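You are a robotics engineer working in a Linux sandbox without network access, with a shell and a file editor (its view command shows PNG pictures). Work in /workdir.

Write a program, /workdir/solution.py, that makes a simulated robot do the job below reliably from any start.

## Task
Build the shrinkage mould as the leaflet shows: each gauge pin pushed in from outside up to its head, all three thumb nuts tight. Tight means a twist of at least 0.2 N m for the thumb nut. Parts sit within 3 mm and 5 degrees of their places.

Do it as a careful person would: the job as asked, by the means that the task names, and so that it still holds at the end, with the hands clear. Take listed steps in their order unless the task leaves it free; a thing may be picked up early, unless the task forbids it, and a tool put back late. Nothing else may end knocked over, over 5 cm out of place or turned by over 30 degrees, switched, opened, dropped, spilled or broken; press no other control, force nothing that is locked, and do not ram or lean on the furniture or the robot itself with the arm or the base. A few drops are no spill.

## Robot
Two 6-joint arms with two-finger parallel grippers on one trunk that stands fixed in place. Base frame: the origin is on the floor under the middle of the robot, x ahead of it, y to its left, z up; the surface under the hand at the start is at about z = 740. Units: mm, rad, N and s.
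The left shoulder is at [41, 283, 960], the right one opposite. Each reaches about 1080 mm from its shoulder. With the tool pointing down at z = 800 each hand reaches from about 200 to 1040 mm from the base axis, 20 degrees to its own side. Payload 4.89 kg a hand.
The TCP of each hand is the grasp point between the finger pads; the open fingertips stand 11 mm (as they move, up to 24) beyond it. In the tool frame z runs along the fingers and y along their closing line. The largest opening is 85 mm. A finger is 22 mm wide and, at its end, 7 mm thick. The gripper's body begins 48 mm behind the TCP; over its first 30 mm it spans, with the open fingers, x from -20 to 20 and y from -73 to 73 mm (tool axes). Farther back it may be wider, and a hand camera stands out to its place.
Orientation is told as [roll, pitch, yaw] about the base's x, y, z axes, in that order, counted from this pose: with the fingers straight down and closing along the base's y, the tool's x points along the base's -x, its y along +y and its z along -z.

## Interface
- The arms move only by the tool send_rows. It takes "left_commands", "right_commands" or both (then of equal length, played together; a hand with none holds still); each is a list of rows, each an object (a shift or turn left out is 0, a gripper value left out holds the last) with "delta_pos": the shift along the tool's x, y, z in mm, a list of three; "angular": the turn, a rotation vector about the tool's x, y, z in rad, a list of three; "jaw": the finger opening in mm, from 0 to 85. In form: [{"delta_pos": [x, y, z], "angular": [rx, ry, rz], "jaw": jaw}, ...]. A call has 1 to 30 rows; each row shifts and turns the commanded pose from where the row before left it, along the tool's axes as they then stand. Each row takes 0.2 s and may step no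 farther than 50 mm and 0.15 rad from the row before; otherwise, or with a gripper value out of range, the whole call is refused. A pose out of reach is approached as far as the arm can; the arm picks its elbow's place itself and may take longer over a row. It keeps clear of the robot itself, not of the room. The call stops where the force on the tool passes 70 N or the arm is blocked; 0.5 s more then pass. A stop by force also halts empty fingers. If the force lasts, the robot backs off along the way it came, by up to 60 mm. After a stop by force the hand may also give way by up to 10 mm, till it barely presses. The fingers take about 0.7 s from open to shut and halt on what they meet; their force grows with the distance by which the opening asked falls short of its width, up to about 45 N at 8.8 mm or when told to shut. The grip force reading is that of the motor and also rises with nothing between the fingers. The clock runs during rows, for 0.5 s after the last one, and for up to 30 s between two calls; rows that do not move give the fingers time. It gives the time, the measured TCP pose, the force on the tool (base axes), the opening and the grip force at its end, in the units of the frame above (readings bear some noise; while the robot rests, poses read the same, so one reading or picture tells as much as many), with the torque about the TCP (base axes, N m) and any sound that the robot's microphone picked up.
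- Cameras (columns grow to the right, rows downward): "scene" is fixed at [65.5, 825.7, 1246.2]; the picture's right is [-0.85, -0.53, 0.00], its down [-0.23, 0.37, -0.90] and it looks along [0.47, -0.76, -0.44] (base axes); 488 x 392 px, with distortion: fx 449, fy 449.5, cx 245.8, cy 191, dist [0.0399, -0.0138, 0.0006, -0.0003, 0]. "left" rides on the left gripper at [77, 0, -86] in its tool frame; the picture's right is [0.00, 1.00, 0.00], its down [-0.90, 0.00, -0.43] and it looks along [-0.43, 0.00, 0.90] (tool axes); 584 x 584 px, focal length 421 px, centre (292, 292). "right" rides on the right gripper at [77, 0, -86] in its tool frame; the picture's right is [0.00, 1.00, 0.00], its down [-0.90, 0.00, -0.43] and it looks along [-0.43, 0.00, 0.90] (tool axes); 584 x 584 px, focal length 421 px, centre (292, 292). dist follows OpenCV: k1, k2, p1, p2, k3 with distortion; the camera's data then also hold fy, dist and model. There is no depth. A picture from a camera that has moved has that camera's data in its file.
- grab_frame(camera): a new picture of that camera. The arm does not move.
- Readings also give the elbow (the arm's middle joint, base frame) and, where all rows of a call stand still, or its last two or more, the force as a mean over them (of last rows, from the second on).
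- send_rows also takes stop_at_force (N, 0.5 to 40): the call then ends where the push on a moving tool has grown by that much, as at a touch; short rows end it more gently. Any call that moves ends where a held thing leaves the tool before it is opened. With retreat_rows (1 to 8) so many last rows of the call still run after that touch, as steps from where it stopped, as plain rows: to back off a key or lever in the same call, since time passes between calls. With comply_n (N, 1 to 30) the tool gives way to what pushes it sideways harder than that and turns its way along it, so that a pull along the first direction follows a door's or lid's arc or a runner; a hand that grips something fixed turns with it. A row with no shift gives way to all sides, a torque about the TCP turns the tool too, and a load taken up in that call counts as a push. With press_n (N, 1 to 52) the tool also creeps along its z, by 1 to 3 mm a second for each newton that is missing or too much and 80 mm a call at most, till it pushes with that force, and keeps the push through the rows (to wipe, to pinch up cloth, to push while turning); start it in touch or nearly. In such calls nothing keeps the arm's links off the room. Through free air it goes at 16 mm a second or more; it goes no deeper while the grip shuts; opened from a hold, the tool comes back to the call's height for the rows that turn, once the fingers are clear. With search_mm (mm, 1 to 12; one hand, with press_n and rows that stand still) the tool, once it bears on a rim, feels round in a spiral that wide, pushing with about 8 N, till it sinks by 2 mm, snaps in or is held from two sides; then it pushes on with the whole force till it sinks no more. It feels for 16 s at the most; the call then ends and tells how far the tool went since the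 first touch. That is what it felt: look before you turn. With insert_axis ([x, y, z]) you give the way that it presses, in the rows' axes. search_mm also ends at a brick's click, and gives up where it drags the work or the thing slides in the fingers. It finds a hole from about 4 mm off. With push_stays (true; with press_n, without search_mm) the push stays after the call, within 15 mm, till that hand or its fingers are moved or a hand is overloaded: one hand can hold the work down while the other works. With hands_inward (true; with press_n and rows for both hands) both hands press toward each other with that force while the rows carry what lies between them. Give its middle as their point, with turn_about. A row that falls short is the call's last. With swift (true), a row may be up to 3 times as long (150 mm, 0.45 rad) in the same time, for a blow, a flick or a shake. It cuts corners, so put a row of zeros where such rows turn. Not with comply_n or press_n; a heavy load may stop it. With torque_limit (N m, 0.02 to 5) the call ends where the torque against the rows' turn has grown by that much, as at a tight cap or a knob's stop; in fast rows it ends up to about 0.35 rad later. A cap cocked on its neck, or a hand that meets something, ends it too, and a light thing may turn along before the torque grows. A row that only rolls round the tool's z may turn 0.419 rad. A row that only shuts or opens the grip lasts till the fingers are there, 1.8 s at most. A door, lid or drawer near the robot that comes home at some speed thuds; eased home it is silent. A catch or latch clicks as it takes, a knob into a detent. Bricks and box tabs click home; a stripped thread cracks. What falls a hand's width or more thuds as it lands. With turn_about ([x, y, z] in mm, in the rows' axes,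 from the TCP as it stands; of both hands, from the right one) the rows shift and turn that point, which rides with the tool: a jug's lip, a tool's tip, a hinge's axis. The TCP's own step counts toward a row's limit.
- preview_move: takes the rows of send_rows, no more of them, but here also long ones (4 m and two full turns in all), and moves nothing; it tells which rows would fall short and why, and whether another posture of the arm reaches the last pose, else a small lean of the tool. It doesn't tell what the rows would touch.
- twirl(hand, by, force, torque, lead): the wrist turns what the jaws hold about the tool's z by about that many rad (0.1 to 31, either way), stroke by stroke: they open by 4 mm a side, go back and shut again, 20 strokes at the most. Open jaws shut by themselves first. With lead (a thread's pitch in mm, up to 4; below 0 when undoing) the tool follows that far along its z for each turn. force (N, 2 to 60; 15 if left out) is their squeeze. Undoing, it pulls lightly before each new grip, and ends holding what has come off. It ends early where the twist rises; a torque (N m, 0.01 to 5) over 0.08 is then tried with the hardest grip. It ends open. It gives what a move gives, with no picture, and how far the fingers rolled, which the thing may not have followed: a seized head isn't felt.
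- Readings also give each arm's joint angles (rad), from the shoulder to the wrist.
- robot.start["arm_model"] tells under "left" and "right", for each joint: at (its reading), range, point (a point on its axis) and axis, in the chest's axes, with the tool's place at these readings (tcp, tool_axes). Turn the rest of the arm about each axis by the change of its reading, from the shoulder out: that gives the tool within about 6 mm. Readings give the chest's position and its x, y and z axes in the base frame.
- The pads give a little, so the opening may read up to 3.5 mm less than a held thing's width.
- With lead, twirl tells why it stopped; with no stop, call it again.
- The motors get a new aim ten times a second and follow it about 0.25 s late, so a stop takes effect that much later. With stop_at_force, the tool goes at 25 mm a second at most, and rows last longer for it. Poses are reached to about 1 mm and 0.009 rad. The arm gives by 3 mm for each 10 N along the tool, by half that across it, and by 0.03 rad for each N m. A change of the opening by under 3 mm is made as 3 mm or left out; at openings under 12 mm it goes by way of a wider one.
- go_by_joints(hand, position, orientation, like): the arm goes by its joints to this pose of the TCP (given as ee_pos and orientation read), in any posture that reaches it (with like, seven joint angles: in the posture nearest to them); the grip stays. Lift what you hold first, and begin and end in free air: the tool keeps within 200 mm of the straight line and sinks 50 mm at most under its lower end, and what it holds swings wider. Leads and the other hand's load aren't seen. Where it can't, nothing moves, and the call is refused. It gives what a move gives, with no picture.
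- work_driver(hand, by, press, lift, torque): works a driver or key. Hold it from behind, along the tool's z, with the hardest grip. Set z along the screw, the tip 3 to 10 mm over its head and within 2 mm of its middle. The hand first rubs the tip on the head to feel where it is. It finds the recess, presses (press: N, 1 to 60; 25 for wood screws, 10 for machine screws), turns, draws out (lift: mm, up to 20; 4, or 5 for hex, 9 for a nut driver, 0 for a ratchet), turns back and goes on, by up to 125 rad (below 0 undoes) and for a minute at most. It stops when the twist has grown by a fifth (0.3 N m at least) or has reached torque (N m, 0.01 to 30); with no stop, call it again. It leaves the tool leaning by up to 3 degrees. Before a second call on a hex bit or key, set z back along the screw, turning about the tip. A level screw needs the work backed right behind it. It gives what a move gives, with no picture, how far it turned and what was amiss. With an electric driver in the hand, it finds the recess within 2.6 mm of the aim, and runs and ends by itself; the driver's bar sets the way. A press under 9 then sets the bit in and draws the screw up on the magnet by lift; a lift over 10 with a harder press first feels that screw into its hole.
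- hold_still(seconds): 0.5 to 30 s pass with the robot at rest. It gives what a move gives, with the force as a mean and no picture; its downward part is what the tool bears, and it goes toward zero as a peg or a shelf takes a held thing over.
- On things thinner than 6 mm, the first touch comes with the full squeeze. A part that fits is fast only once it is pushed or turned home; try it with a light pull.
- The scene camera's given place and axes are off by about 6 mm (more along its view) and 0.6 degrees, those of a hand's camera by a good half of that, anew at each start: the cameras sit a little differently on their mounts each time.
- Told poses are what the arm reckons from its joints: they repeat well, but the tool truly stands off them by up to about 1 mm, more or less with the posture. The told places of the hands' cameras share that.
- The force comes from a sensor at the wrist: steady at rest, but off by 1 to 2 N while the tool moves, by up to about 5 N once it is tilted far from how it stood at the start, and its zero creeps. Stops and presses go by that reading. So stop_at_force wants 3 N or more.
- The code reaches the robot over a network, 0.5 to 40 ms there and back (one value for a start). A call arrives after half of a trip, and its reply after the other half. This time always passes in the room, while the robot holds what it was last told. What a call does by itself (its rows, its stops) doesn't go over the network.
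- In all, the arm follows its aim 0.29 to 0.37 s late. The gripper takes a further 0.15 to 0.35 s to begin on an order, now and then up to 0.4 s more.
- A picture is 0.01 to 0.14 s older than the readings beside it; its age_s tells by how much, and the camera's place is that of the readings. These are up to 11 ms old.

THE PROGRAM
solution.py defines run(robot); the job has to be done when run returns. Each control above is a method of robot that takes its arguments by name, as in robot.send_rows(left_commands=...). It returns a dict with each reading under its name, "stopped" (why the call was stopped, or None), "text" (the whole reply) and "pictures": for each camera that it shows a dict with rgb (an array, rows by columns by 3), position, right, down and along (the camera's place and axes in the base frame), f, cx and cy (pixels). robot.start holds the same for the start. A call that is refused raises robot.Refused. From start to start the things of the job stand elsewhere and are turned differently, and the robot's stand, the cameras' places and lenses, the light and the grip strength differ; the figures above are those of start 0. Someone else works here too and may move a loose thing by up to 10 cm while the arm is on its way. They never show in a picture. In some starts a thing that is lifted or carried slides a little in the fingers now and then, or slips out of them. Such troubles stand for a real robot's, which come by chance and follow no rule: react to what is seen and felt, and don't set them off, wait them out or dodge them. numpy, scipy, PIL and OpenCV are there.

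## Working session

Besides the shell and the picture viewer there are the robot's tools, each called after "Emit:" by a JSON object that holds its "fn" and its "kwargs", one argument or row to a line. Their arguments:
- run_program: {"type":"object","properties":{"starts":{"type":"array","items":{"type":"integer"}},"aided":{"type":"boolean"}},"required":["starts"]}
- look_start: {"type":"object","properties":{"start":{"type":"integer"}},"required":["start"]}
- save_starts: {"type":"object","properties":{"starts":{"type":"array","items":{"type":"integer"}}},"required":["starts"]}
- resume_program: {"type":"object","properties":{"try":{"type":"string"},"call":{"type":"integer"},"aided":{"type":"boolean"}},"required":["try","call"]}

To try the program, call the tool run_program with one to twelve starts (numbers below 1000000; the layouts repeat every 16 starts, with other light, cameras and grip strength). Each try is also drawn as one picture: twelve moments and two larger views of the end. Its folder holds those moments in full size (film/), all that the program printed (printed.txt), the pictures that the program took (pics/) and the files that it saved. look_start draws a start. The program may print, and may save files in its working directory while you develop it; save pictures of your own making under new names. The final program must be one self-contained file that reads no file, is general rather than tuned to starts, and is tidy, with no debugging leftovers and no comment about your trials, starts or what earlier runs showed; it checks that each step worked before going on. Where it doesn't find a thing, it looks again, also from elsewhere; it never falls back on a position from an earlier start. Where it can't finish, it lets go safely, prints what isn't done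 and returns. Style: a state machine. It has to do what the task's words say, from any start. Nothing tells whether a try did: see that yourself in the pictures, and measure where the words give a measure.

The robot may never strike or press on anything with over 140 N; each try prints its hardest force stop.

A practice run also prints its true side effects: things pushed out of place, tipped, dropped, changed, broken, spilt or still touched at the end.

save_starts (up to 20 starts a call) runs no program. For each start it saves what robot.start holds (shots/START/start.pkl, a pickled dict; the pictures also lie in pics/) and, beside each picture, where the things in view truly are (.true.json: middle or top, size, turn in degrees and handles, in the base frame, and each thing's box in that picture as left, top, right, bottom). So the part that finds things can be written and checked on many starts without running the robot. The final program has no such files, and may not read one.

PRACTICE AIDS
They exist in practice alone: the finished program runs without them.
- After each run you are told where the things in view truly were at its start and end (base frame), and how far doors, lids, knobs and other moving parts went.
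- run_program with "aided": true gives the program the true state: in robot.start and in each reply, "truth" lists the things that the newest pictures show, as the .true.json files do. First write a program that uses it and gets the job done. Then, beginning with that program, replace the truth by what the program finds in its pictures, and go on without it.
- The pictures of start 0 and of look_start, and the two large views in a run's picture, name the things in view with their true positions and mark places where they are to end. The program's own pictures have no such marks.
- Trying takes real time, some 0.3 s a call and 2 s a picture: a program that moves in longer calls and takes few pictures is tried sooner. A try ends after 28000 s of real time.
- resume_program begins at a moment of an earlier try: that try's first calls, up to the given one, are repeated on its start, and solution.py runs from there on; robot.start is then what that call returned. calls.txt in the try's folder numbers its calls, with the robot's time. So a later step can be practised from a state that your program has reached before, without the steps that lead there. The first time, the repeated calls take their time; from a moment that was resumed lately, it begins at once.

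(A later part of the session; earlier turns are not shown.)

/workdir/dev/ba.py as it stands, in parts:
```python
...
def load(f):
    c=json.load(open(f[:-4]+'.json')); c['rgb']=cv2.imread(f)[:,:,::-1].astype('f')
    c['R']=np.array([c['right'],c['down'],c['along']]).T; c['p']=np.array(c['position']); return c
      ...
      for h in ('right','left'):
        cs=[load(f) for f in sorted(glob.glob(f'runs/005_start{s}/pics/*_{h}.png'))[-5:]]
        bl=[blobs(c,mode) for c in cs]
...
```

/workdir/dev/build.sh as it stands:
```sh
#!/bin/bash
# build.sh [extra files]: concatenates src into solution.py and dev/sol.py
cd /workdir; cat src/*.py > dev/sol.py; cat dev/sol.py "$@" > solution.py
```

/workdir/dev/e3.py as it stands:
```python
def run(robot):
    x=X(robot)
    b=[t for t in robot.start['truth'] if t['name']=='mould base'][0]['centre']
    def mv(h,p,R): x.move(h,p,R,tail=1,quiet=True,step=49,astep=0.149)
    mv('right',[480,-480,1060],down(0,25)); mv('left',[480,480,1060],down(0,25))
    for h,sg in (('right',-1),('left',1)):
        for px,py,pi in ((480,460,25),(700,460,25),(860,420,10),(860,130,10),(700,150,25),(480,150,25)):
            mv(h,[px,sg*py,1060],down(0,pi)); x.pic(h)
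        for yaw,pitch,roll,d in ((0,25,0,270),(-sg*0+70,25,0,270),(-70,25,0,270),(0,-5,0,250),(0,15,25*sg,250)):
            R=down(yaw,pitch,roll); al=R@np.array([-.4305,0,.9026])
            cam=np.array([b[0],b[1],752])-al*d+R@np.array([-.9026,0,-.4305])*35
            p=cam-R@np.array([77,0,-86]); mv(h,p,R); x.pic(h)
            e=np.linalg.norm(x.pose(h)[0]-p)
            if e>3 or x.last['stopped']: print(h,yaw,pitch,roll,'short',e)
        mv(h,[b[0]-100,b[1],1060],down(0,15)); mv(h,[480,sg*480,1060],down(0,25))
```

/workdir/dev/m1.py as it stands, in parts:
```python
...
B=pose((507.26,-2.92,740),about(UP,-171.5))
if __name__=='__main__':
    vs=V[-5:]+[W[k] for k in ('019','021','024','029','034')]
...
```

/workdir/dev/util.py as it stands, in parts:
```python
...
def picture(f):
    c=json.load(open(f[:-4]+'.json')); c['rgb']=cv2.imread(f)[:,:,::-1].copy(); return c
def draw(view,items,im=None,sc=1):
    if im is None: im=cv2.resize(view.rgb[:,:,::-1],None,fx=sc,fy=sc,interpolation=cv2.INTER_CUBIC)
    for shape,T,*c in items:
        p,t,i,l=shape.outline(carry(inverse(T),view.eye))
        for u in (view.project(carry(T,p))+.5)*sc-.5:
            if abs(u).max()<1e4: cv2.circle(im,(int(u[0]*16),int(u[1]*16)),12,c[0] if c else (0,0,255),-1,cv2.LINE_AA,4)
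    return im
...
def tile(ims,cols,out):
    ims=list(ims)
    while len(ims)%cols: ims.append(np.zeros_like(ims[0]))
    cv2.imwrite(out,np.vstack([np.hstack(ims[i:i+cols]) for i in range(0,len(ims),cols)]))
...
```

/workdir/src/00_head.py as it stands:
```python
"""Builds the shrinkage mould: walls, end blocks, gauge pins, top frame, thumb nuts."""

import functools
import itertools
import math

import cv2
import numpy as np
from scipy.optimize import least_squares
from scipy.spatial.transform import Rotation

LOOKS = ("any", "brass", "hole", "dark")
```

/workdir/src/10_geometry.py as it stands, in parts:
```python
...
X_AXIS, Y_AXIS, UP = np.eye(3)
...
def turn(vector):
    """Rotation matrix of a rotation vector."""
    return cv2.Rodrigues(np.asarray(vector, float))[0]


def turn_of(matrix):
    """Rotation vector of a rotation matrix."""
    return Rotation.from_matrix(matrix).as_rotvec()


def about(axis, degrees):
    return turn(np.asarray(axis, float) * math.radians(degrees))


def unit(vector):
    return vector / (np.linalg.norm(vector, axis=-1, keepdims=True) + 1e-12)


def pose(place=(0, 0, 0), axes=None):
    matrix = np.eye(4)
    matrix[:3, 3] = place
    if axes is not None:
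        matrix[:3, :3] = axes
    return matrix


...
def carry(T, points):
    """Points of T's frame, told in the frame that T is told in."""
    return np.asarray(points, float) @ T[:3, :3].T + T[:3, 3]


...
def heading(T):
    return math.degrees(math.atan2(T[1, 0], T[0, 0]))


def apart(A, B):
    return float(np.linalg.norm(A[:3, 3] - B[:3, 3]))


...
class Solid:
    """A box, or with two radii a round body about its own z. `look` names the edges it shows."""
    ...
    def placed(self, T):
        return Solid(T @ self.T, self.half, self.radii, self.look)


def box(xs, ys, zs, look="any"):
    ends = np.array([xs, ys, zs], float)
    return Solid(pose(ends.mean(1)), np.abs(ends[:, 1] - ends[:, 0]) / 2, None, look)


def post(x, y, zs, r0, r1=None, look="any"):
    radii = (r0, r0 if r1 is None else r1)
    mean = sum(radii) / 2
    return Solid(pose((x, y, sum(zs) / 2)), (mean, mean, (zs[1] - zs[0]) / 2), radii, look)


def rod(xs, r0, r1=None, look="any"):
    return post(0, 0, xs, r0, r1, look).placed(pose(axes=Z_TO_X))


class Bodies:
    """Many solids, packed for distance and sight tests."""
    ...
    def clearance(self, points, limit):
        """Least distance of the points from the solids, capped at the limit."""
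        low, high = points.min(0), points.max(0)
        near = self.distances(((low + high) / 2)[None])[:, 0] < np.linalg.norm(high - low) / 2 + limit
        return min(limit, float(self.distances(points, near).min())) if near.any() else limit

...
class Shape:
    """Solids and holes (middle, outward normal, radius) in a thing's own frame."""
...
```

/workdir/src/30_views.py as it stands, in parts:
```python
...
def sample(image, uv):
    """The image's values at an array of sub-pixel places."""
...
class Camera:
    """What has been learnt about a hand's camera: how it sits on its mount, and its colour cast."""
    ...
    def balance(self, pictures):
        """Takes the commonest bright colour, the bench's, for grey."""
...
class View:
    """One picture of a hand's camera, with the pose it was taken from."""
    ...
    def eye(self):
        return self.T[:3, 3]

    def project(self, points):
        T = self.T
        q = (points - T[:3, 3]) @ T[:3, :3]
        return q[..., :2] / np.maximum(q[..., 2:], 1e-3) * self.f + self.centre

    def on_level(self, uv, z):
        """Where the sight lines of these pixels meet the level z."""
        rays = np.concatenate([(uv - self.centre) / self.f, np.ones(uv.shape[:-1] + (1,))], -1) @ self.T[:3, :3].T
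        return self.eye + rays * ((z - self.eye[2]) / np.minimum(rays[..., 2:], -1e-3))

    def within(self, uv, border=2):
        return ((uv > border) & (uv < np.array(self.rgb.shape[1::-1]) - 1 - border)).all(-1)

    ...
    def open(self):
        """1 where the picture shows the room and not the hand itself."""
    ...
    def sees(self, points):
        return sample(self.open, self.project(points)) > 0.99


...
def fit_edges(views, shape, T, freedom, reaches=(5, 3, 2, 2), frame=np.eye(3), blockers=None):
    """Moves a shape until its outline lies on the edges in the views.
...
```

View /workdir/view/a.png

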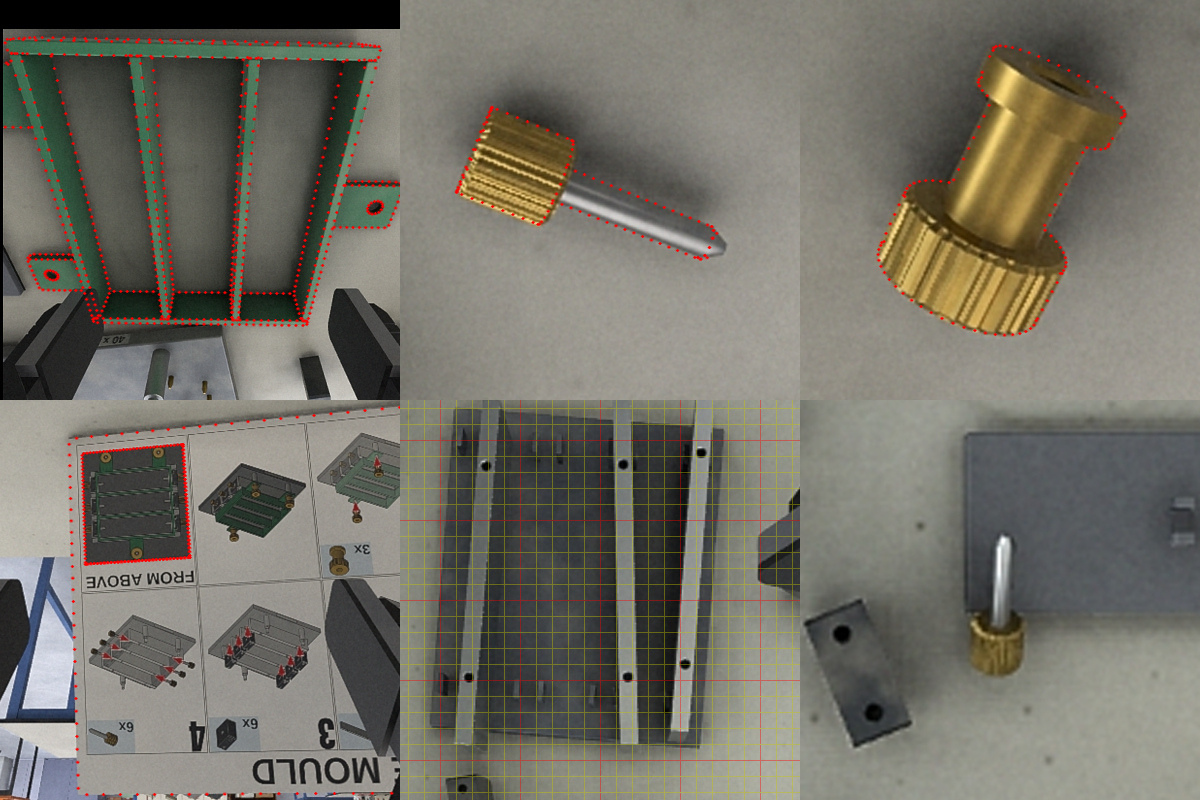

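```bash
cd /workdir
cat > src/40_parts.py <<'E'


# --------------------------------------------------------------------------- the things of the job

BENCH = 740.0
PLATE, DOWEL_TOP, DOWEL_MIDDLE, WALL_TOP, STUD_TOP, LUG = 16.0, 26.0, 20.7, 56.0, 76.0, 6.0
WALL_ROWS, CELL_ROWS = (-75, -25, 25, 75), (-50, 0, 50)
STUDS = ((0, 110), (-60, -110), (60, -110))
DOWELS = np.array([(x, y, DOWEL_MIDDLE) for x in (-60, 60) for y in WALL_ROWS]
                  + [(x, y + e, DOWEL_MIDDLE) for x in (-89, 89) for y in CELL_ROWS for e in (-12, 12)])
LEAFLET_LEAN = pose((0, 0, 4), about(Y_AXIS, 29.5))


def bores(places, radius, both_ends=True):
    """The mouths of holes that run along the last nonzero coordinate of their places."""
    mouths = []
    for place in np.array(places, float):
        normal = np.eye(3)[np.flatnonzero(place)[-1]]
        mouths.append((place, normal, radius))
        if both_ends:
            mouths.append((place - 2 * normal * (place @ normal), -normal, radius))
    return mouths


def stud_solids(x, y):
    return [post(x, y, (PLATE, WALL_TOP), 7.5), post(x, y, (WALL_TOP, STUD_TOP), 3.8)]


SHAPES = {
    "wall": Shape([box((-98, 98), (-5, 5), (-20, 20))], bores([(-60, 0, 20), (60, 0, 20)], 2.3), 5.0),
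    "block": Shape([box((-19.5, 19.5), (-9, 9), (-20, 20))],
                   bores([(-12, 0, 20), (12, 0, 20)], 2.3) + bores([(0, 9, 0)], 3.1)),
    "pin": Shape([rod((-7.5, 7.5), 7.6, look="brass"), rod((7.5, 36.5), 2.8), rod((36.5, 40.5), 2.8, 1.1)], step=2.0),
    "nut": Shape([rod((-5, 5), 13.1, look="brass"), rod((5, 25), 7.5, look="brass"),
                  rod((25, 30), 10.3, look="brass")], step=2.5),
    "frame": Shape([box((-81, 81), (y - 2.4, y + 2.4), (0, 28)) for y in WALL_ROWS]
                   + [box((s * 81, s * 86), (-77.5, 77.5), (0, 28)) for s in (-1, 1)]
                   + [box((x - 15, x + 15), (np.sign(y) * 77.5, np.sign(y) * 123), (0, LUG)) for x, y in STUDS],
                   bores([(x, y, LUG) for x, y in STUDS], 4.6, False), 7.0),
    "base": Shape([box((-115, 115), (-125, 125), (0, PLATE))] + [s for x, y in STUDS for s in stud_solids(x, y)]
                  + [post(x, y, (PLATE, DOWEL_TOP), 2, look=None) for x, y, _ in DOWELS], step=4.0),
    "tray": Shape([box((-124, 124), (-28, 28), (0, 8))]
                  + [box((x - 3.5, x + 3.5), (-7.5, 7.5), (8, 19), look=None) for x in (-102, -22, 58)], step=7.0),
    "rack": Shape([box((-100, 100), (-85, 85), (0, 8))]
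                  + [box((x - 7, x + 7), (y - 10, y + 10), (8, 22), look=None)
                     for x in (-75, 75) for y in (-69, -23, 23, 69)], step=7.0),
    "leaflet": Shape([box((0, 2), (-210, 210), (0, 300)).placed(LEAFLET_LEAN),
                      box((-0.5, 0), (-197.5, -106.5), (15, 114)).placed(LEAFLET_LEAN),
                      box((20, 170), (-210, 210), (0, 30), look=None)], step=7.0),
}

SLOTS = {
    "wall": [pose((0, y, PLATE + 20)) for y in WALL_ROWS],
    "block": [pose((s * 89, y, PLATE + 20), about(UP, 90)) for s in (-1, 1) for y in CELL_ROWS],
    "pin": [pose((s * 105.5, y, PLATE + 20), about(UP, 90 + 90 * s)) for s in (-1, 1) for y in CELL_ROWS],
    "frame": [pose((0, 0, WALL_TOP))],
    "nut": [pose((x, y, WALL_TOP + LUG + 30), about(Y_AXIS, 90)) for x, y in STUDS],
}


class Thing:
    def __init__(self, kind, T, score=1.0):
        self.kind, self.T, self.score = kind, T, score
        self.shape = SHAPES[kind]

    @property
    def place(self):
        return self.T[:3, 3]

    def solids(self):
        return [s.placed(self.T) for s in self.shape.solids]


def bodies_of(things):
    return Bodies([s for thing in things for s in thing.solids()]) if things else None


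def level_pose(x, y, z, yaw):
    return pose((x, y, z), about(UP, yaw))
E
cat > src/50_finding.py <<'E'


# --------------------------------------------------------------------------- finding things

BENCH_AREA = (260, 1120, -720, 720)


class Plan:
    """A grid over part of the bench, on which the views are laid together at a chosen level."""

    def __init__(self, views, area, cell):
        self.views, self.cell = views, cell
        self.xy = np.stack(np.meshgrid(np.arange(area[0], area[1], cell), np.arange(area[2], area[3], cell)), -1)

    def layers(self, channel, z):
        points = np.concatenate([self.xy, np.full(self.xy.shape[:2] + (1,), z)], -1)
        for view in self.views:
            uv = view.project(points)
            shown = sample(view.open, uv) > 0.99
            if shown.any():
                yield view, sample(channel(view), uv), shown

    def mean(self, channel, z):
        """The mean of the views at this level, and where any of them shows it."""
        total, count = np.zeros((2,) + self.xy.shape[:2], np.float32)
        for _, layer, shown in self.layers(channel, z):
            total += layer * shown
            count += shown
        return total / np.maximum(count, 1), count > 0

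    def edges(self, z):
        """The views' mean change of brightness across x and across y, per cell, at this level."""
        total, count = np.zeros((2,) + self.xy.shape[:2], np.float32), 1e-3
        for _, layer, shown in self.layers(lambda view: view.light, z):
            shown = cv2.erode(shown.astype(np.uint8), np.ones((5, 5)))
            smooth = cv2.GaussianBlur(layer, (0, 0), 0.7)
            total += [cv2.Sobel(smooth, cv2.CV_32F, 1 - k, k) * shown / 4 for k in (0, 1)]
            count = count + shown
        return total / count.astype(np.float32)

    def sweep(self, probes, yaws, count, gap):
        """The best places (score, x, y, yaw) for a pattern. probes(yaw) gives (map, offsets) pairs."""
        best = np.full(self.xy.shape[:2], -9, np.float32)
        best_yaw, (rows, columns) = np.zeros_like(best), best.shape
        for yaw in yaws:
            total, number = np.zeros_like(best), 0
            for values, offsets in probes(yaw):
                cells = np.rint(np.asarray(offsets) @ about(UP, yaw)[:2, :2].T / self.cell).astype(int)
                pad = np.abs(cells).max()
                padded = np.pad(values, pad)
                for i, j in cells + pad:
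                    total += padded[j:j + rows, i:i + columns]
                number += len(cells)
            total /= number
            best_yaw[total > best] = yaw
            np.maximum(best, total, out=best)
        found = []
        for _ in range(count):
            j, i = np.unravel_index(best.argmax(), best.shape)
            found.append((float(best[j, i]), *self.xy[j, i], float(best_yaw[j, i])))
            cv2.circle(best, (int(i), int(j)), int(gap / self.cell), -9, -1)
        return found

    def rectangles(self, size, z, count, dark=False, step=3):
        """The best places for a level rectangle of this size at the level z."""
        gx, gy = self.edges(z)
        a, b = (np.linspace(-0.42 * s, 0.42 * s, int(np.clip(s / 10, 4, 12))) for s in size)

        def probes(yaw):
            c, s = math.cos(math.radians(yaw)), math.sin(math.radians(yaw))
            for across, side in ((gx * c + gy * s, 0), (gy * c - gx * s, 1)):
                for sign in (-1, 1):
                    rise = across * sign if dark else np.abs(across)
                    yield (np.clip(rise / 0.2, -0.5, 1),
                           [(x, sign * size[1] / 2) for x in a] if side else [(sign * size[0] / 2, y) for y in b])

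        return self.sweep(probes, np.arange(0, 180, step), count, min(size) / 2)


def facing(views, T, most=4):
    """The nearest views that show a place."""
    place = T[:3, 3]
    showing = [v for v in views if v.within(v.project(place), 5)]
    return sorted(showing, key=lambda v: np.linalg.norm(v.eye - place) * (1 if v.sees(place[None])[0] else 2))[:most]


def distinct(things, gap, least):
    """The best-fitting things, no two of them nearer than the gap."""
    kept = []
    for thing in sorted(things, key=lambda t: -t.score):
        if thing.score > least and all(apart(thing.T, other.T) > gap for other in kept):
            kept.append(thing)
    return kept


def inside(area, place):
    return area[0] < place[0] < area[1] and area[2] < place[1] < area[3]


def dowel_spots(view):
    """The middles of the small brass spots in a view."""
    backdrop = cv2.medianBlur(np.clip(view.brass * 128 + 128, 0, 255).astype(np.uint8), 41) / 128 - 1
    rise = (view.brass - backdrop) * view.open
    count, labels, boxes, _ = cv2.connectedComponentsWithStats((rise > 0.22).astype(np.uint8))
    spots = []
    for label in range(1, count):
        x, y, w, h, area = boxes[label]
        window = np.s_[max(y - 3, 0):y + h + 3, max(x - 3, 0):x + w + 3]
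        if 5 < area < 700 and view.open[window].all():
            own = labels[window] == label
            near = cv2.dilate(own.astype(np.uint8), np.ones((5, 5)))
            weight = np.clip((rise[window] / np.percentile(rise[window][own], 80) - 0.25) / 0.45, 0, 1) * near
            rows, columns = np.mgrid[window]
            spots.append(np.array([(weight * columns).sum(), (weight * rows).sum()]) / weight.sum())
    return np.array(spots).reshape(-1, 2)


def find_dowel_pattern(views):
    """The bare base's pose from its dowels, or None. It may be out by a half turn."""
    best, best_votes = None, 9
    for view in views:
        spots = view.on_level(dowel_spots(view), BENCH + DOWEL_MIDDLE)[:80, :2]
        for yaw in range(0, 180, 2) if len(spots) > 9 else ():
            origins = (spots[:, None] - (DOWELS @ about(UP, yaw).T)[None, :, :2]).reshape(-1, 2)
            votes = cKDTree(origins).query_ball_point(origins, 4.0, return_length=True)
            if votes.max() > best_votes:
                best, best_votes = level_pose(*origins[votes.argmax()], BENCH, yaw), votes.max()
    return best


def calibrate(camera, views, base):
    """Learns how a camera sits on its mount from views of the dowels. Gives the base's pose or None."""
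    spots = [dowel_spots(view) for view in views]
    start = np.r_[camera.mount[:3, 3], np.degrees(turn_of(camera.mount[:3, :3])), base[:3, 3], heading(base)]

    def misses(x, matches):
        camera.mount = pose(x[:3], turn(np.radians(x[3:6])))
        dowels = carry(level_pose(*x[6:]), DOWELS)
        seen = [(view.project(dowels[index]) - uv).ravel() for view, index, uv in matches]
        return np.concatenate(seen + [x[:3] / 20, x[3:6] / 2, [(x[8] - BENCH) / 2]])

    x, matches = start, []
    for reach in (9, 5, 2.5, 1.5):
        misses(x, matches)
        dowels, matches = carry(level_pose(*x[6:]), DOWELS), []
        for view, uv in zip(views, spots):
            if len(uv):
                gaps, nearest = cKDTree(uv).query(view.project(dowels))
                index = np.flatnonzero(gaps * np.linalg.norm(dowels - view.eye, axis=1) / view.f < reach)
                if len(index) > 4:
                    matches.append((view, index, uv[nearest[index]]))
        x = least_squares(misses, x, args=(matches,), loss="soft_l1", f_scale=0.5).x
    spread = np.median(np.abs(misses(x, matches)))
    if len(matches) < 3 or sum(len(m[1]) for m in matches) < 40 or spread > 0.6:
        misses(start, [])
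        return None
    return level_pose(*x[6:])


def stud_side(views, base):
    """The base's pose with the half turn settled by its studs."""
    studs = Shape([s for x, y in STUDS for s in stud_solids(x, y)])
    ways = [base, base @ pose(axes=about(UP, 180))]
    return max(ways, key=lambda T: fit_edges(views, studs, T, (0.3, 0.3, 0.3, 0, 0, 0.1), (2,))[1])


def hole_depth(light, reach):
    """How much darker each cell is than the darkest of eight round it."""
    angles = np.arange(8) * np.pi / 4
    ring = [cv2.warpAffine(light, np.float32([[1, 0, reach * math.cos(a)], [0, 1, reach * math.sin(a)]]),
                           light.shape[::-1], borderMode=cv2.BORDER_REPLICATE) for a in angles]
    return np.min(ring, axis=0) - light


def holes_show(views, thing):
    """How darkly the fainter of a wall's or block's two upper holes shows in the views."""
    angles = np.arange(8) * np.pi / 4
    ring = np.vstack([np.zeros(3), 3.9 * np.stack([np.cos(angles), np.sin(angles), 0 * angles], 1)])
    depths = []
    for middle, _, _ in thing.shape.holes[0:4:2]:
        points = carry(thing.T, middle + ring)
        light = [sample(v.light, v.project(points)) for v in views if v.sees(points).all()]
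        depths.append(np.median([values[1:].min() - values[0] for values in light]) if light else 0)
    return min(depths)


def find_standing(kind, views, area, blockers=None):
    """Walls or end blocks that stand upright, found by the two holes in their tops."""
    pitch, slack = (120, 5.0) if kind == "wall" else (24, 2.0)
    top, guesses = BENCH + 44, []
    plan = Plan(views, area, 0.9)
    for view, light, shown in plan.layers(lambda v: v.light, top):
        depth = hole_depth(light, 3.9 / plan.cell) * shown
        holes = plan.xy[(depth > 0.16) & (depth == cv2.dilate(depth, np.ones((7, 7))))]
        for i, j in cKDTree(holes).query_pairs(pitch + slack) if len(holes) else ():
            way = holes[j] - holes[i]
            if np.linalg.norm(way) > pitch - slack:
                uv = view.project(np.c_[holes[[i, j]], (top, top)])
                for z in (BENCH + 40, BENCH + 48):
                    guess = level_pose(*view.on_level(uv, z).mean(0) - 20 * UP, math.degrees(math.atan2(*way[::-1])))
                    thing = Thing(kind, guess)
                    near = facing(views, guess)
                    thing.score = fit_edges(near, thing.shape, guess, (1, 1, 1, 0, 0, 1), (3,), blockers=blockers)[1]
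                    guesses.append(thing)
    things = []
    for thing in distinct(guesses, 3, 0.25)[:16]:
        thing = refit(thing, facing(views, thing.T), blockers)
        if holes_show(facing(views, thing.T), thing) > 0.12 and BENCH + 14 < thing.place[2] < BENCH + 70:
            things.append(thing)
    return distinct(things, 10, 0.4)


FREEDOM = {"wall": (3, 3, 3, 0.3, 2, 2), "block": (3, 3, 3, 0.5, 0.5, 4), "frame": (4, 4, 1, 0, 0, 2),
           "pin": (3, 3, 3, 0, 6, 8), "nut": (3, 3, 3, 0, 5, 8), "tray": (4, 4, 0, 0, 0, 2),
           "rack": (4, 4, 0, 0, 0, 2), "leaflet": (6, 6, 0, 0, 0, 2), "base": (4, 4, 0.5, 0, 0, 2)}


def level_frame(T):
    """Axes with z up and x under the pose's x."""
    return about(UP, heading(T))


def refit(thing, views, blockers=None, reaches=(4, 3, 2, 2)):
    T, score = fit_edges(views, thing.shape, thing.T, FREEDOM[thing.kind], reaches, level_frame(thing.T), blockers)
    return Thing(thing.kind, T, score)


def brassy(view):
    return np.clip((view.brass - 0.25) / 0.3, 0, 1)


def brass_spots(views, area):
    """Places on the bench where a pin's head or a nut may be."""
    plan, spots = Plan(views, area, 1.5), []
    for z in (BENCH + 12, BENCH + 28, BENCH + 60):
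        cover = cv2.GaussianBlur(plan.mean(brassy, z)[0], (0, 0), 4.5 / plan.cell)
        peaks = (cover > 0.45) & (cover == cv2.dilate(cover, np.ones((9, 9))))
        spots += [(value, np.r_[xy, z]) for value, xy in zip(cover[peaks], plan.xy[peaks])]
    kept = []
    for _, spot in sorted(spots, key=lambda s: -s[0] + s[1][2] / 400):
        if all(np.linalg.norm((spot - other)[:2]) > 11 for other in kept):
            kept.append(spot)
    return kept


def across(view, points, axes):
    """Directions square to the axes and to the view's sight lines."""
    return unit(np.cross(axes, points - view.eye))


def mean_in_views(views, values_in):
    """Mean over the views of what values_in(view) gives as (values, where they count)."""
    total, count = 0, 0
    for view in views:
        values, shown = values_in(view)
        total, count = total + values * shown, count + shown
    return total / np.maximum(count, 1)


def axis_pose(place, axis):
    """A pose whose x lies along the axis and whose y is level."""
    side = unit(np.cross(UP, axis)) if abs(axis[2]) < 0.999 else Y_AXIS
    return pose(place, np.column_stack([axis, side, np.cross(axis, side)]))


def directions(yaws, rises):
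    yaw, rise = (np.radians(a).ravel() for a in np.meshgrid(yaws, rises))
    return np.stack([np.cos(yaw) * np.cos(rise), np.sin(yaw) * np.cos(rise), np.sin(rise)], 1)


def brass_match(views, shape, places, axes):
    """How well a round part's brass, and no other brass beside it, shows at each of these poses."""
    rods = [(s.T[0, 3] + k * s.half[2], s.half[0]) for s in shape.solids if s.look == "brass" for k in (-0.6, 0.6)]
    along, radius = (np.repeat(column, 5) for column in np.array(rods).T)
    out = np.tile([-1, 0, 0, 0, 1], len(rods)) * 3 + np.tile([-1, -0.7, 0, 0.7, 1], len(rods)) * radius
    wanted = np.tile([-1, 1, 1, 1, -1], len(rods))

    def values_in(view):
        spine = places[:, None] + along[:, None] * axes[:, None]
        uv = view.project(spine + out[:, None] * across(view, spine, axes[:, None]))
        return (2 * sample(brassy(view), uv) - 1) * wanted, sample(view.open, uv) > 0.99

    return mean_in_views(views, values_in).mean(1)


def shaft_match(views, places, axes):
    """How plainly a pin's steel shaft shows from each of these heads along each of these axes."""
    along, out = np.arange(13, 35, 3.0), np.arange(-4.5, 4.6, 1.5)

    def values_in(view):
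        spine = places[:, None] + along[:, None] * axes[:, None]
        uv = view.project(spine[:, :, None] + out[:, None] * across(view, spine, axes[:, None])[:, :, None])
        light = sample(view.light, uv)
        bar = light - (light[..., :1] + (light[..., -1:] - light[..., :1]) * np.linspace(0, 1, len(out)))
        usual = np.median(bar, axis=1)
        steady = np.ptp(usual, axis=1) - 1.5 * np.abs(bar - usual[:, None]).mean((1, 2))
        steady -= 0.5 * np.abs(np.median(light[..., 0] - light[..., -1], axis=1))
        return np.minimum(steady, 0.6) - sample(brassy(view), uv).mean((1, 2)), (sample(view.open, uv) > 0.99).all((1, 2))

    return mean_in_views(views, values_in)


def fit_nut(views, spot, blockers):
    shape = SHAPES["nut"]
    axes = np.vstack([directions(range(0, 360, 12), [-6]), -UP, UP])
    steps = np.array(list(itertools.product(range(-15, 16, 3), range(-15, 16, 3), [0])))
    places = (spot + steps)[:, None] + 0 * axes
    places[..., 2] = max(spot[2] - 12, BENCH) + np.r_[np.full(len(axes) - 2, 13.5), 30, 5]
    places, axes = places.reshape(-1, 3), np.tile(axes, (len(steps), 1))
    match = brass_match(views, shape, places, axes)
    fits = []
    for upright in (False, True):
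        best = np.where((np.abs(axes[:, 2]) > 0.9) == upright, match, -1).argmax()
        if match[best] > 0.4:
            fits.append(refit(Thing("nut", axis_pose(places[best], axes[best])), views, blockers, (6, 4, 3, 2)))
    return max(fits, key=lambda thing: thing.score, default=None)


def fit_pin(views, spot, blockers):
    shape = SHAPES["pin"]
    steps = np.array(list(itertools.product(range(-4, 5, 2), range(-4, 5, 2), range(-4, 17, 4))))
    heads = np.repeat(spot + steps, 2, axis=0)
    match = brass_match(views, shape, heads, np.tile(np.eye(3)[:2], (len(steps), 1))).reshape(-1, 2).mean(1)
    ball = Shape([rod((-7.5, 7.5), 7.6, look="brass")], step=2.0)
    head = (spot + steps)[(match - 0.004 * steps[:, 2]).argmax()]
    head = fit_edges(views, ball, pose(head), (3, 3, 2, 0, 0, 0), (5, 3), blockers=blockers)[0][:3, 3]
    axes = np.vstack([directions(range(0, 360, 4), (-10, 0, 10, 22, 35, 50, 70)), UP])
    plain = shaft_match(views, head + 0 * axes, axes) - 0.08 * np.abs(axes[:, 2])
    if plain.max() < 0.04:
        return None
    return refit(Thing("pin", axis_pose(head, axes[plain.argmax()])), views, blockers, (3, 2, 2))


def find_brass(views, area, blockers=None):
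    """Thumb nuts and gauge pins."""
    spots = [(spot, facing(views, pose(spot), 3)) for spot in brass_spots(views, area)]
    nuts = distinct(filter(None, (fit_nut(near, spot, blockers) for spot, near in spots)), 18, 0.45)
    taken = bodies_of(nuts)
    pins = (fit_pin(near, spot, blockers) for spot, near in spots
            if taken is None or taken.clearance(spot[None], 9) > 5)
    return nuts + distinct(filter(None, pins), 12, 0.35)


def find_frame(views, area):
    plan, shape = Plan(views, area, 3.0), SHAPES["frame"]
    top, lugs = (plan.mean(lambda v: np.clip((v.green - 0.12) / 0.15, 0, 1), BENCH + z)[0] for z in (26, 6))
    ribs = [(x, y) for x in range(-70, 71, 35) for y in WALL_ROWS] + [(x, y) for x in (-83, 83) for y in CELL_ROWS]
    cells = [(x, y) for x in (-50, 0, 50) for y in CELL_ROWS]
    ears = [(x + e, y) for x, y in STUDS for e in (-9, 9)]
    probes = [(top, ribs), (-top, cells), (lugs, ears), (-lugs, [(x, -y) for x, y in ears])]
    score, x, y, yaw = plan.sweep(lambda _: probes, range(0, 360, 3), 1, 100)[0]
    T = level_pose(x, y, BENCH, yaw)
    return distinct([refit(Thing("frame", T), facing(views, T), None, (6, 4, 3, 2))], 0, 0.35) if score > 0.25 else []


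def find_plates(kind, views, area, blockers=None):
    """The wall rack, or the pin trays: dark plates that only have to be kept clear of."""
    size = 2 * SHAPES[kind].solids[0].half[:2]
    things = []
    for _, x, y, yaw in Plan(views, area, 3.0).rectangles(size, BENCH + 8, 6 if kind == "tray" else 3, True):
        T = level_pose(x, y, BENCH, yaw)
        things.append(refit(Thing(kind, T), facing(views, T, 5), blockers))
    return distinct(things, size[1], 0.45)


def clip_side(views, tray):
    """The tray with the half turn settled by its clips."""
    clips = Shape([Solid(s.T, s.half) for s in tray.shape.solids[1:]])
    ways = [tray.T, tray.T @ pose(axes=about(UP, 180))]
    near = facing(views, tray.T)
    return Thing("tray", max(ways, key=lambda T: fit_edges(near, clips, T, (1, 1, 0, 0, 0, 0.1), (3, 2))[1]))


def find_leaflet(views):
    """The leaflet, found by the dark picture at its lower right."""
    plan = Plan(views, BENCH_AREA, 4.0)
    rows = {5: (0, 1), 25: (1, 1), 65: (1, 1), 104: (1, 1), 122: (0, 1)}
    probes = []
    for height, (dark, _) in rows.items():
        x, _, z = carry(LEAFLET_LEAN, (0, 0, height))
        light, shown = plan.mean(lambda v: np.clip((v.light - np.median(v.light[::4, ::4]) + 0.45) / 0.25, -1, 1), BENCH + z)
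        probes.append((-light if dark else light, [(x, y) for y in (-188, -152, -116)]))
        if dark:
            probes.append((light, [(x, -205), (x, -98)]))
    things = []
    for _, x, y, yaw in plan.sweep(lambda _: probes, range(-40, 41, 4), 6, 25):
        T = level_pose(x, y, BENCH, yaw)
        near = facing(views, T @ pose((40, -150, 60)))
        things.append(refit(Thing("leaflet", T), near, None, (10, 7, 5, 3, 2)))
    return distinct(things, 999, 0.3)
E
sed -i 's/^from scipy.spatial.transform import Rotation/from scipy.spatial import cKDTree\nfrom scipy.spatial.transform import Rotation/' src/00_head.py
dev/build.sh
cat > dev/t1.py <<'E'
from util import *
def truth(s):
    t={}
    for c in ['scene','left','right']:
        for th in json.load(open(f'shots/{s%16}/pics/000_{c}.true.json'))['things']: t[(th['name'],tuple(th['centre']))]=th
    return list(t.values())
NM={'wall':'mould wall','block':'end block','pin':'gauge pin','base':'mould base'}
def report(things,s):
    tr=truth(s); out={}
    for t in things:
        c=carry(t.T,(16.5,0,0)) if t.kind=='pin' else t.place
        m=[q for q in tr if q['name']==NM.get(t.kind) and np.linalg.norm((q['centre']-c)[:2])<12]
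        if m:
            q=m[0]; tr.remove(q); dy=(heading(t.T)-q['yaw']+(90 if t.kind=='block' else 0)+90)%180-90
            if t.kind=='pin': dy=(heading(t.T)-q['yaw'])%360-180
            d='%.2f(%.0f,%.0f,%.0f|%.0f'%(t.score,*(c-q['centre']),dy)+(' r%.0f'%np.degrees(np.arcsin(t.T[2,0])) if t.kind=='pin' else '')+')'
        else: d='%.2f[%.0f,%.0f,%.0f y%.0f r%.0f]'%(t.score,*t.place,heading(t.T),np.degrees(np.arcsin(t.T[2,0])))
        out.setdefault(t.kind,[]).append(d)
    for k,v in out.items(): print('  ',k,len(v),' '.join(v))
    for q in tr: print('   MISSED',q['name'],q['centre'])
if __name__=='__main__':
  for s in map(int,sys.argv[1:]):
    cams={h:Camera() for h in('right','left')}; V={}; t0=time.time(); tt=[]
    for h in cams:
        P=[picture(f) for f in sorted(glob.glob(f'runs/005_start{s}/pics/*_{h}.png'))[1:]]
        cams[h].balance([p['rgb'] for p in P[:6]]); V[h]=[View(p,cams[h],85) for p in P]
    sv=V['right'][:6]+V['left'][:6]
    base=find_dowel_pattern(sv); tt.append(time.time())
    for h in cams:
        b=calibrate(cams[h],V[h],base); print(s,h,b[:3,3],'%.2f'%heading(b),cams[h].mount[:3,3],turn_of(cams[h].mount[:3,:3])*1e3,cams[h].gains)
    things=[Thing('base',stud_side(V['left'][6:],b))]; tt.append(time.time())
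    for f in (lambda:find_standing('wall',sv,BENCH_AREA),lambda:find_standing('block',sv,BENCH_AREA),lambda:find_brass(sv,BENCH_AREA),lambda:find_frame(sv,BENCH_AREA),
      lambda:find_plates('rack',sv,BENCH_AREA,bodies_of(things)),lambda:[clip_side(sv,t) for t in find_plates('tray',sv,BENCH_AREA,bodies_of(things))],lambda:find_leaflet(sv)):
        things+=f(); tt.append(time.time())
    report(things,s); print('   t',np.diff([t0]+tt))
    tile([draw(v,[(t.shape,t.T) for t in things]) for v in (sv[1],sv[2],sv[4],sv[7],sv[9],sv[10])],3,f'view/s{s}.png')
E
python3 dev/t1.py 0 4
```

```text
0 right [507.68  -2.17 740.01] 8.33 [-4.34 -0.88 -2.18] [4.99 5.19 2.25] [0.98 0.97 1.05]
0 left [507.27  -2.92 738.54] 8.45 [1.78 3.83 5.9 ] [ 0.47 -4.52 -0.11] [0.96 0.98 1.06]
   base 1 1.00(0,0,-39|0)
   wall 6 0.92(1,1,-0|0) 0.80(0,1,0|-0) 0.80(1,1,-1|-0) 0.80(0,1,-1|-0) 0.47[971,130,760 y122 r-1] 0.46[976,119,760 y124 r1]
   block 7 0.94(0,0,-1|-1) 0.90(1,1,-1|-0) 0.88(0,1,-1|-0) 0.87(1,1,-0|-0) 0.84(1,0,-1|1) 0.83(1,1,-1|-1) 0.47[990,-71,760 y98 r0]
   nut 3 0.86[737,107,755 y54 r-5] 0.85[644,405,753 y154 r-5] 0.82[717,380,754 y15 r-3]
   pin 6 0.75[528,-498,746 y107 r-8] 0.74(0,1,0|2 r0) 0.72(-1,0,-1|0 r6) 0.69(2,-0,1|4 r2) 0.69(0,-0,-1|2 r37) 0.65(-0,1,-1|2 r1)
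   frame 1 0.87[589,252,738 y-91 r0]
   rack 1 0.78[630,-295,740 y86 r0]
   tray 1 1.00[416,-9,740 y98 r0]
   leaflet 1 0.85[867,18,740 y6 r0]
   t [ 7.16  3.75 30.65  9.6   4.96  1.79  1.06  1.24  0.94]
4 right [718.49  41.55 740.16] -0.46 [-4.11 -1.05  1.57] [0.89 1.55 8.06] [1.   0.98 1.02]
4 left [718.25  41.82 738.28] -0.48 [ 0.8   3.64 -4.61] [1.7  5.81 5.1 ] [1.   0.97 1.02]
   base 1 1.00(0,-0,-40|1)
   wall 4 0.89(-0,-0,-0|-0) 0.83(-0,-0,0|-0) 0.83(-0,-0,-0|0) 0.74(-0,-0,0|-0)
   block 6 0.89(0,0,0|-0) 0.87(0,0,-0|1) 0.86(-0,-0,1|-0) 0.86(-0,0,-1|-1) 0.84(-1,0,0|-1) 0.49[294,138,768 y169 r-0]
   nut 3 0.89[704,456,753 y116 r-7] 0.89[896,581,753 y-62 r-6] 0.45[973,495,753 y166 r-0]
   pin 6 0.76(-0,-1,-2|0 r-3) 0.72(-1,0,-0|2 r-0) 0.72(-0,-0,-2|-2 r-1) 0.71(1,0,-1|-1 r-1) 0.64[554,-251,757 y93 r3] 0.62(-0,-1,1|-2 r-1)
   frame 1 0.85[830,325,739 y-83 r0]
   rack 1 0.54[790,-240,740 y88 r0]
   tray 2 1.00[849,-216,740 y90 r0] 1.00[731,-221,740 y90 r0]
   MISSED end block [946.0, 15.0, 760.0]
   t [ 0.75  0.67 17.58 15.66  4.07  1.3   0.96  1.38  0.81]
```

```bash
cd /workdir; ls; wc -l src/*.py dev/*.py; cat dev/build.sh
```

```text
dev
pics
runs
shots
solution.py
src
start0
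view
    13 src/00_head.py
   206 src/10_geometry.py
    44 src/20_gripper.py
   174 src/30_views.py
    79 src/40_parts.py
   390 src/50_finding.py
    53 dev/ba.py
    16 dev/ba2.py
    10 dev/e1.py
    30 dev/e2.py
    15 dev/e3.py
     9 dev/lst.py
    16 dev/m1.py
    37 dev/m2.py
    30 dev/m3.py
    14 dev/mont.py
   906 dev/sol.py
    36 dev/t1.py
    16 dev/tile.py
    56 dev/util.py
    43 dev/xlib.py
  2193 total
#!/bin/bash
# build.sh [extra files]: concatenates src into solution.py and dev/sol.py
cd /workdir; cat src/*.py > dev/sol.py; cat dev/sol.py "$@" > solution.py
```

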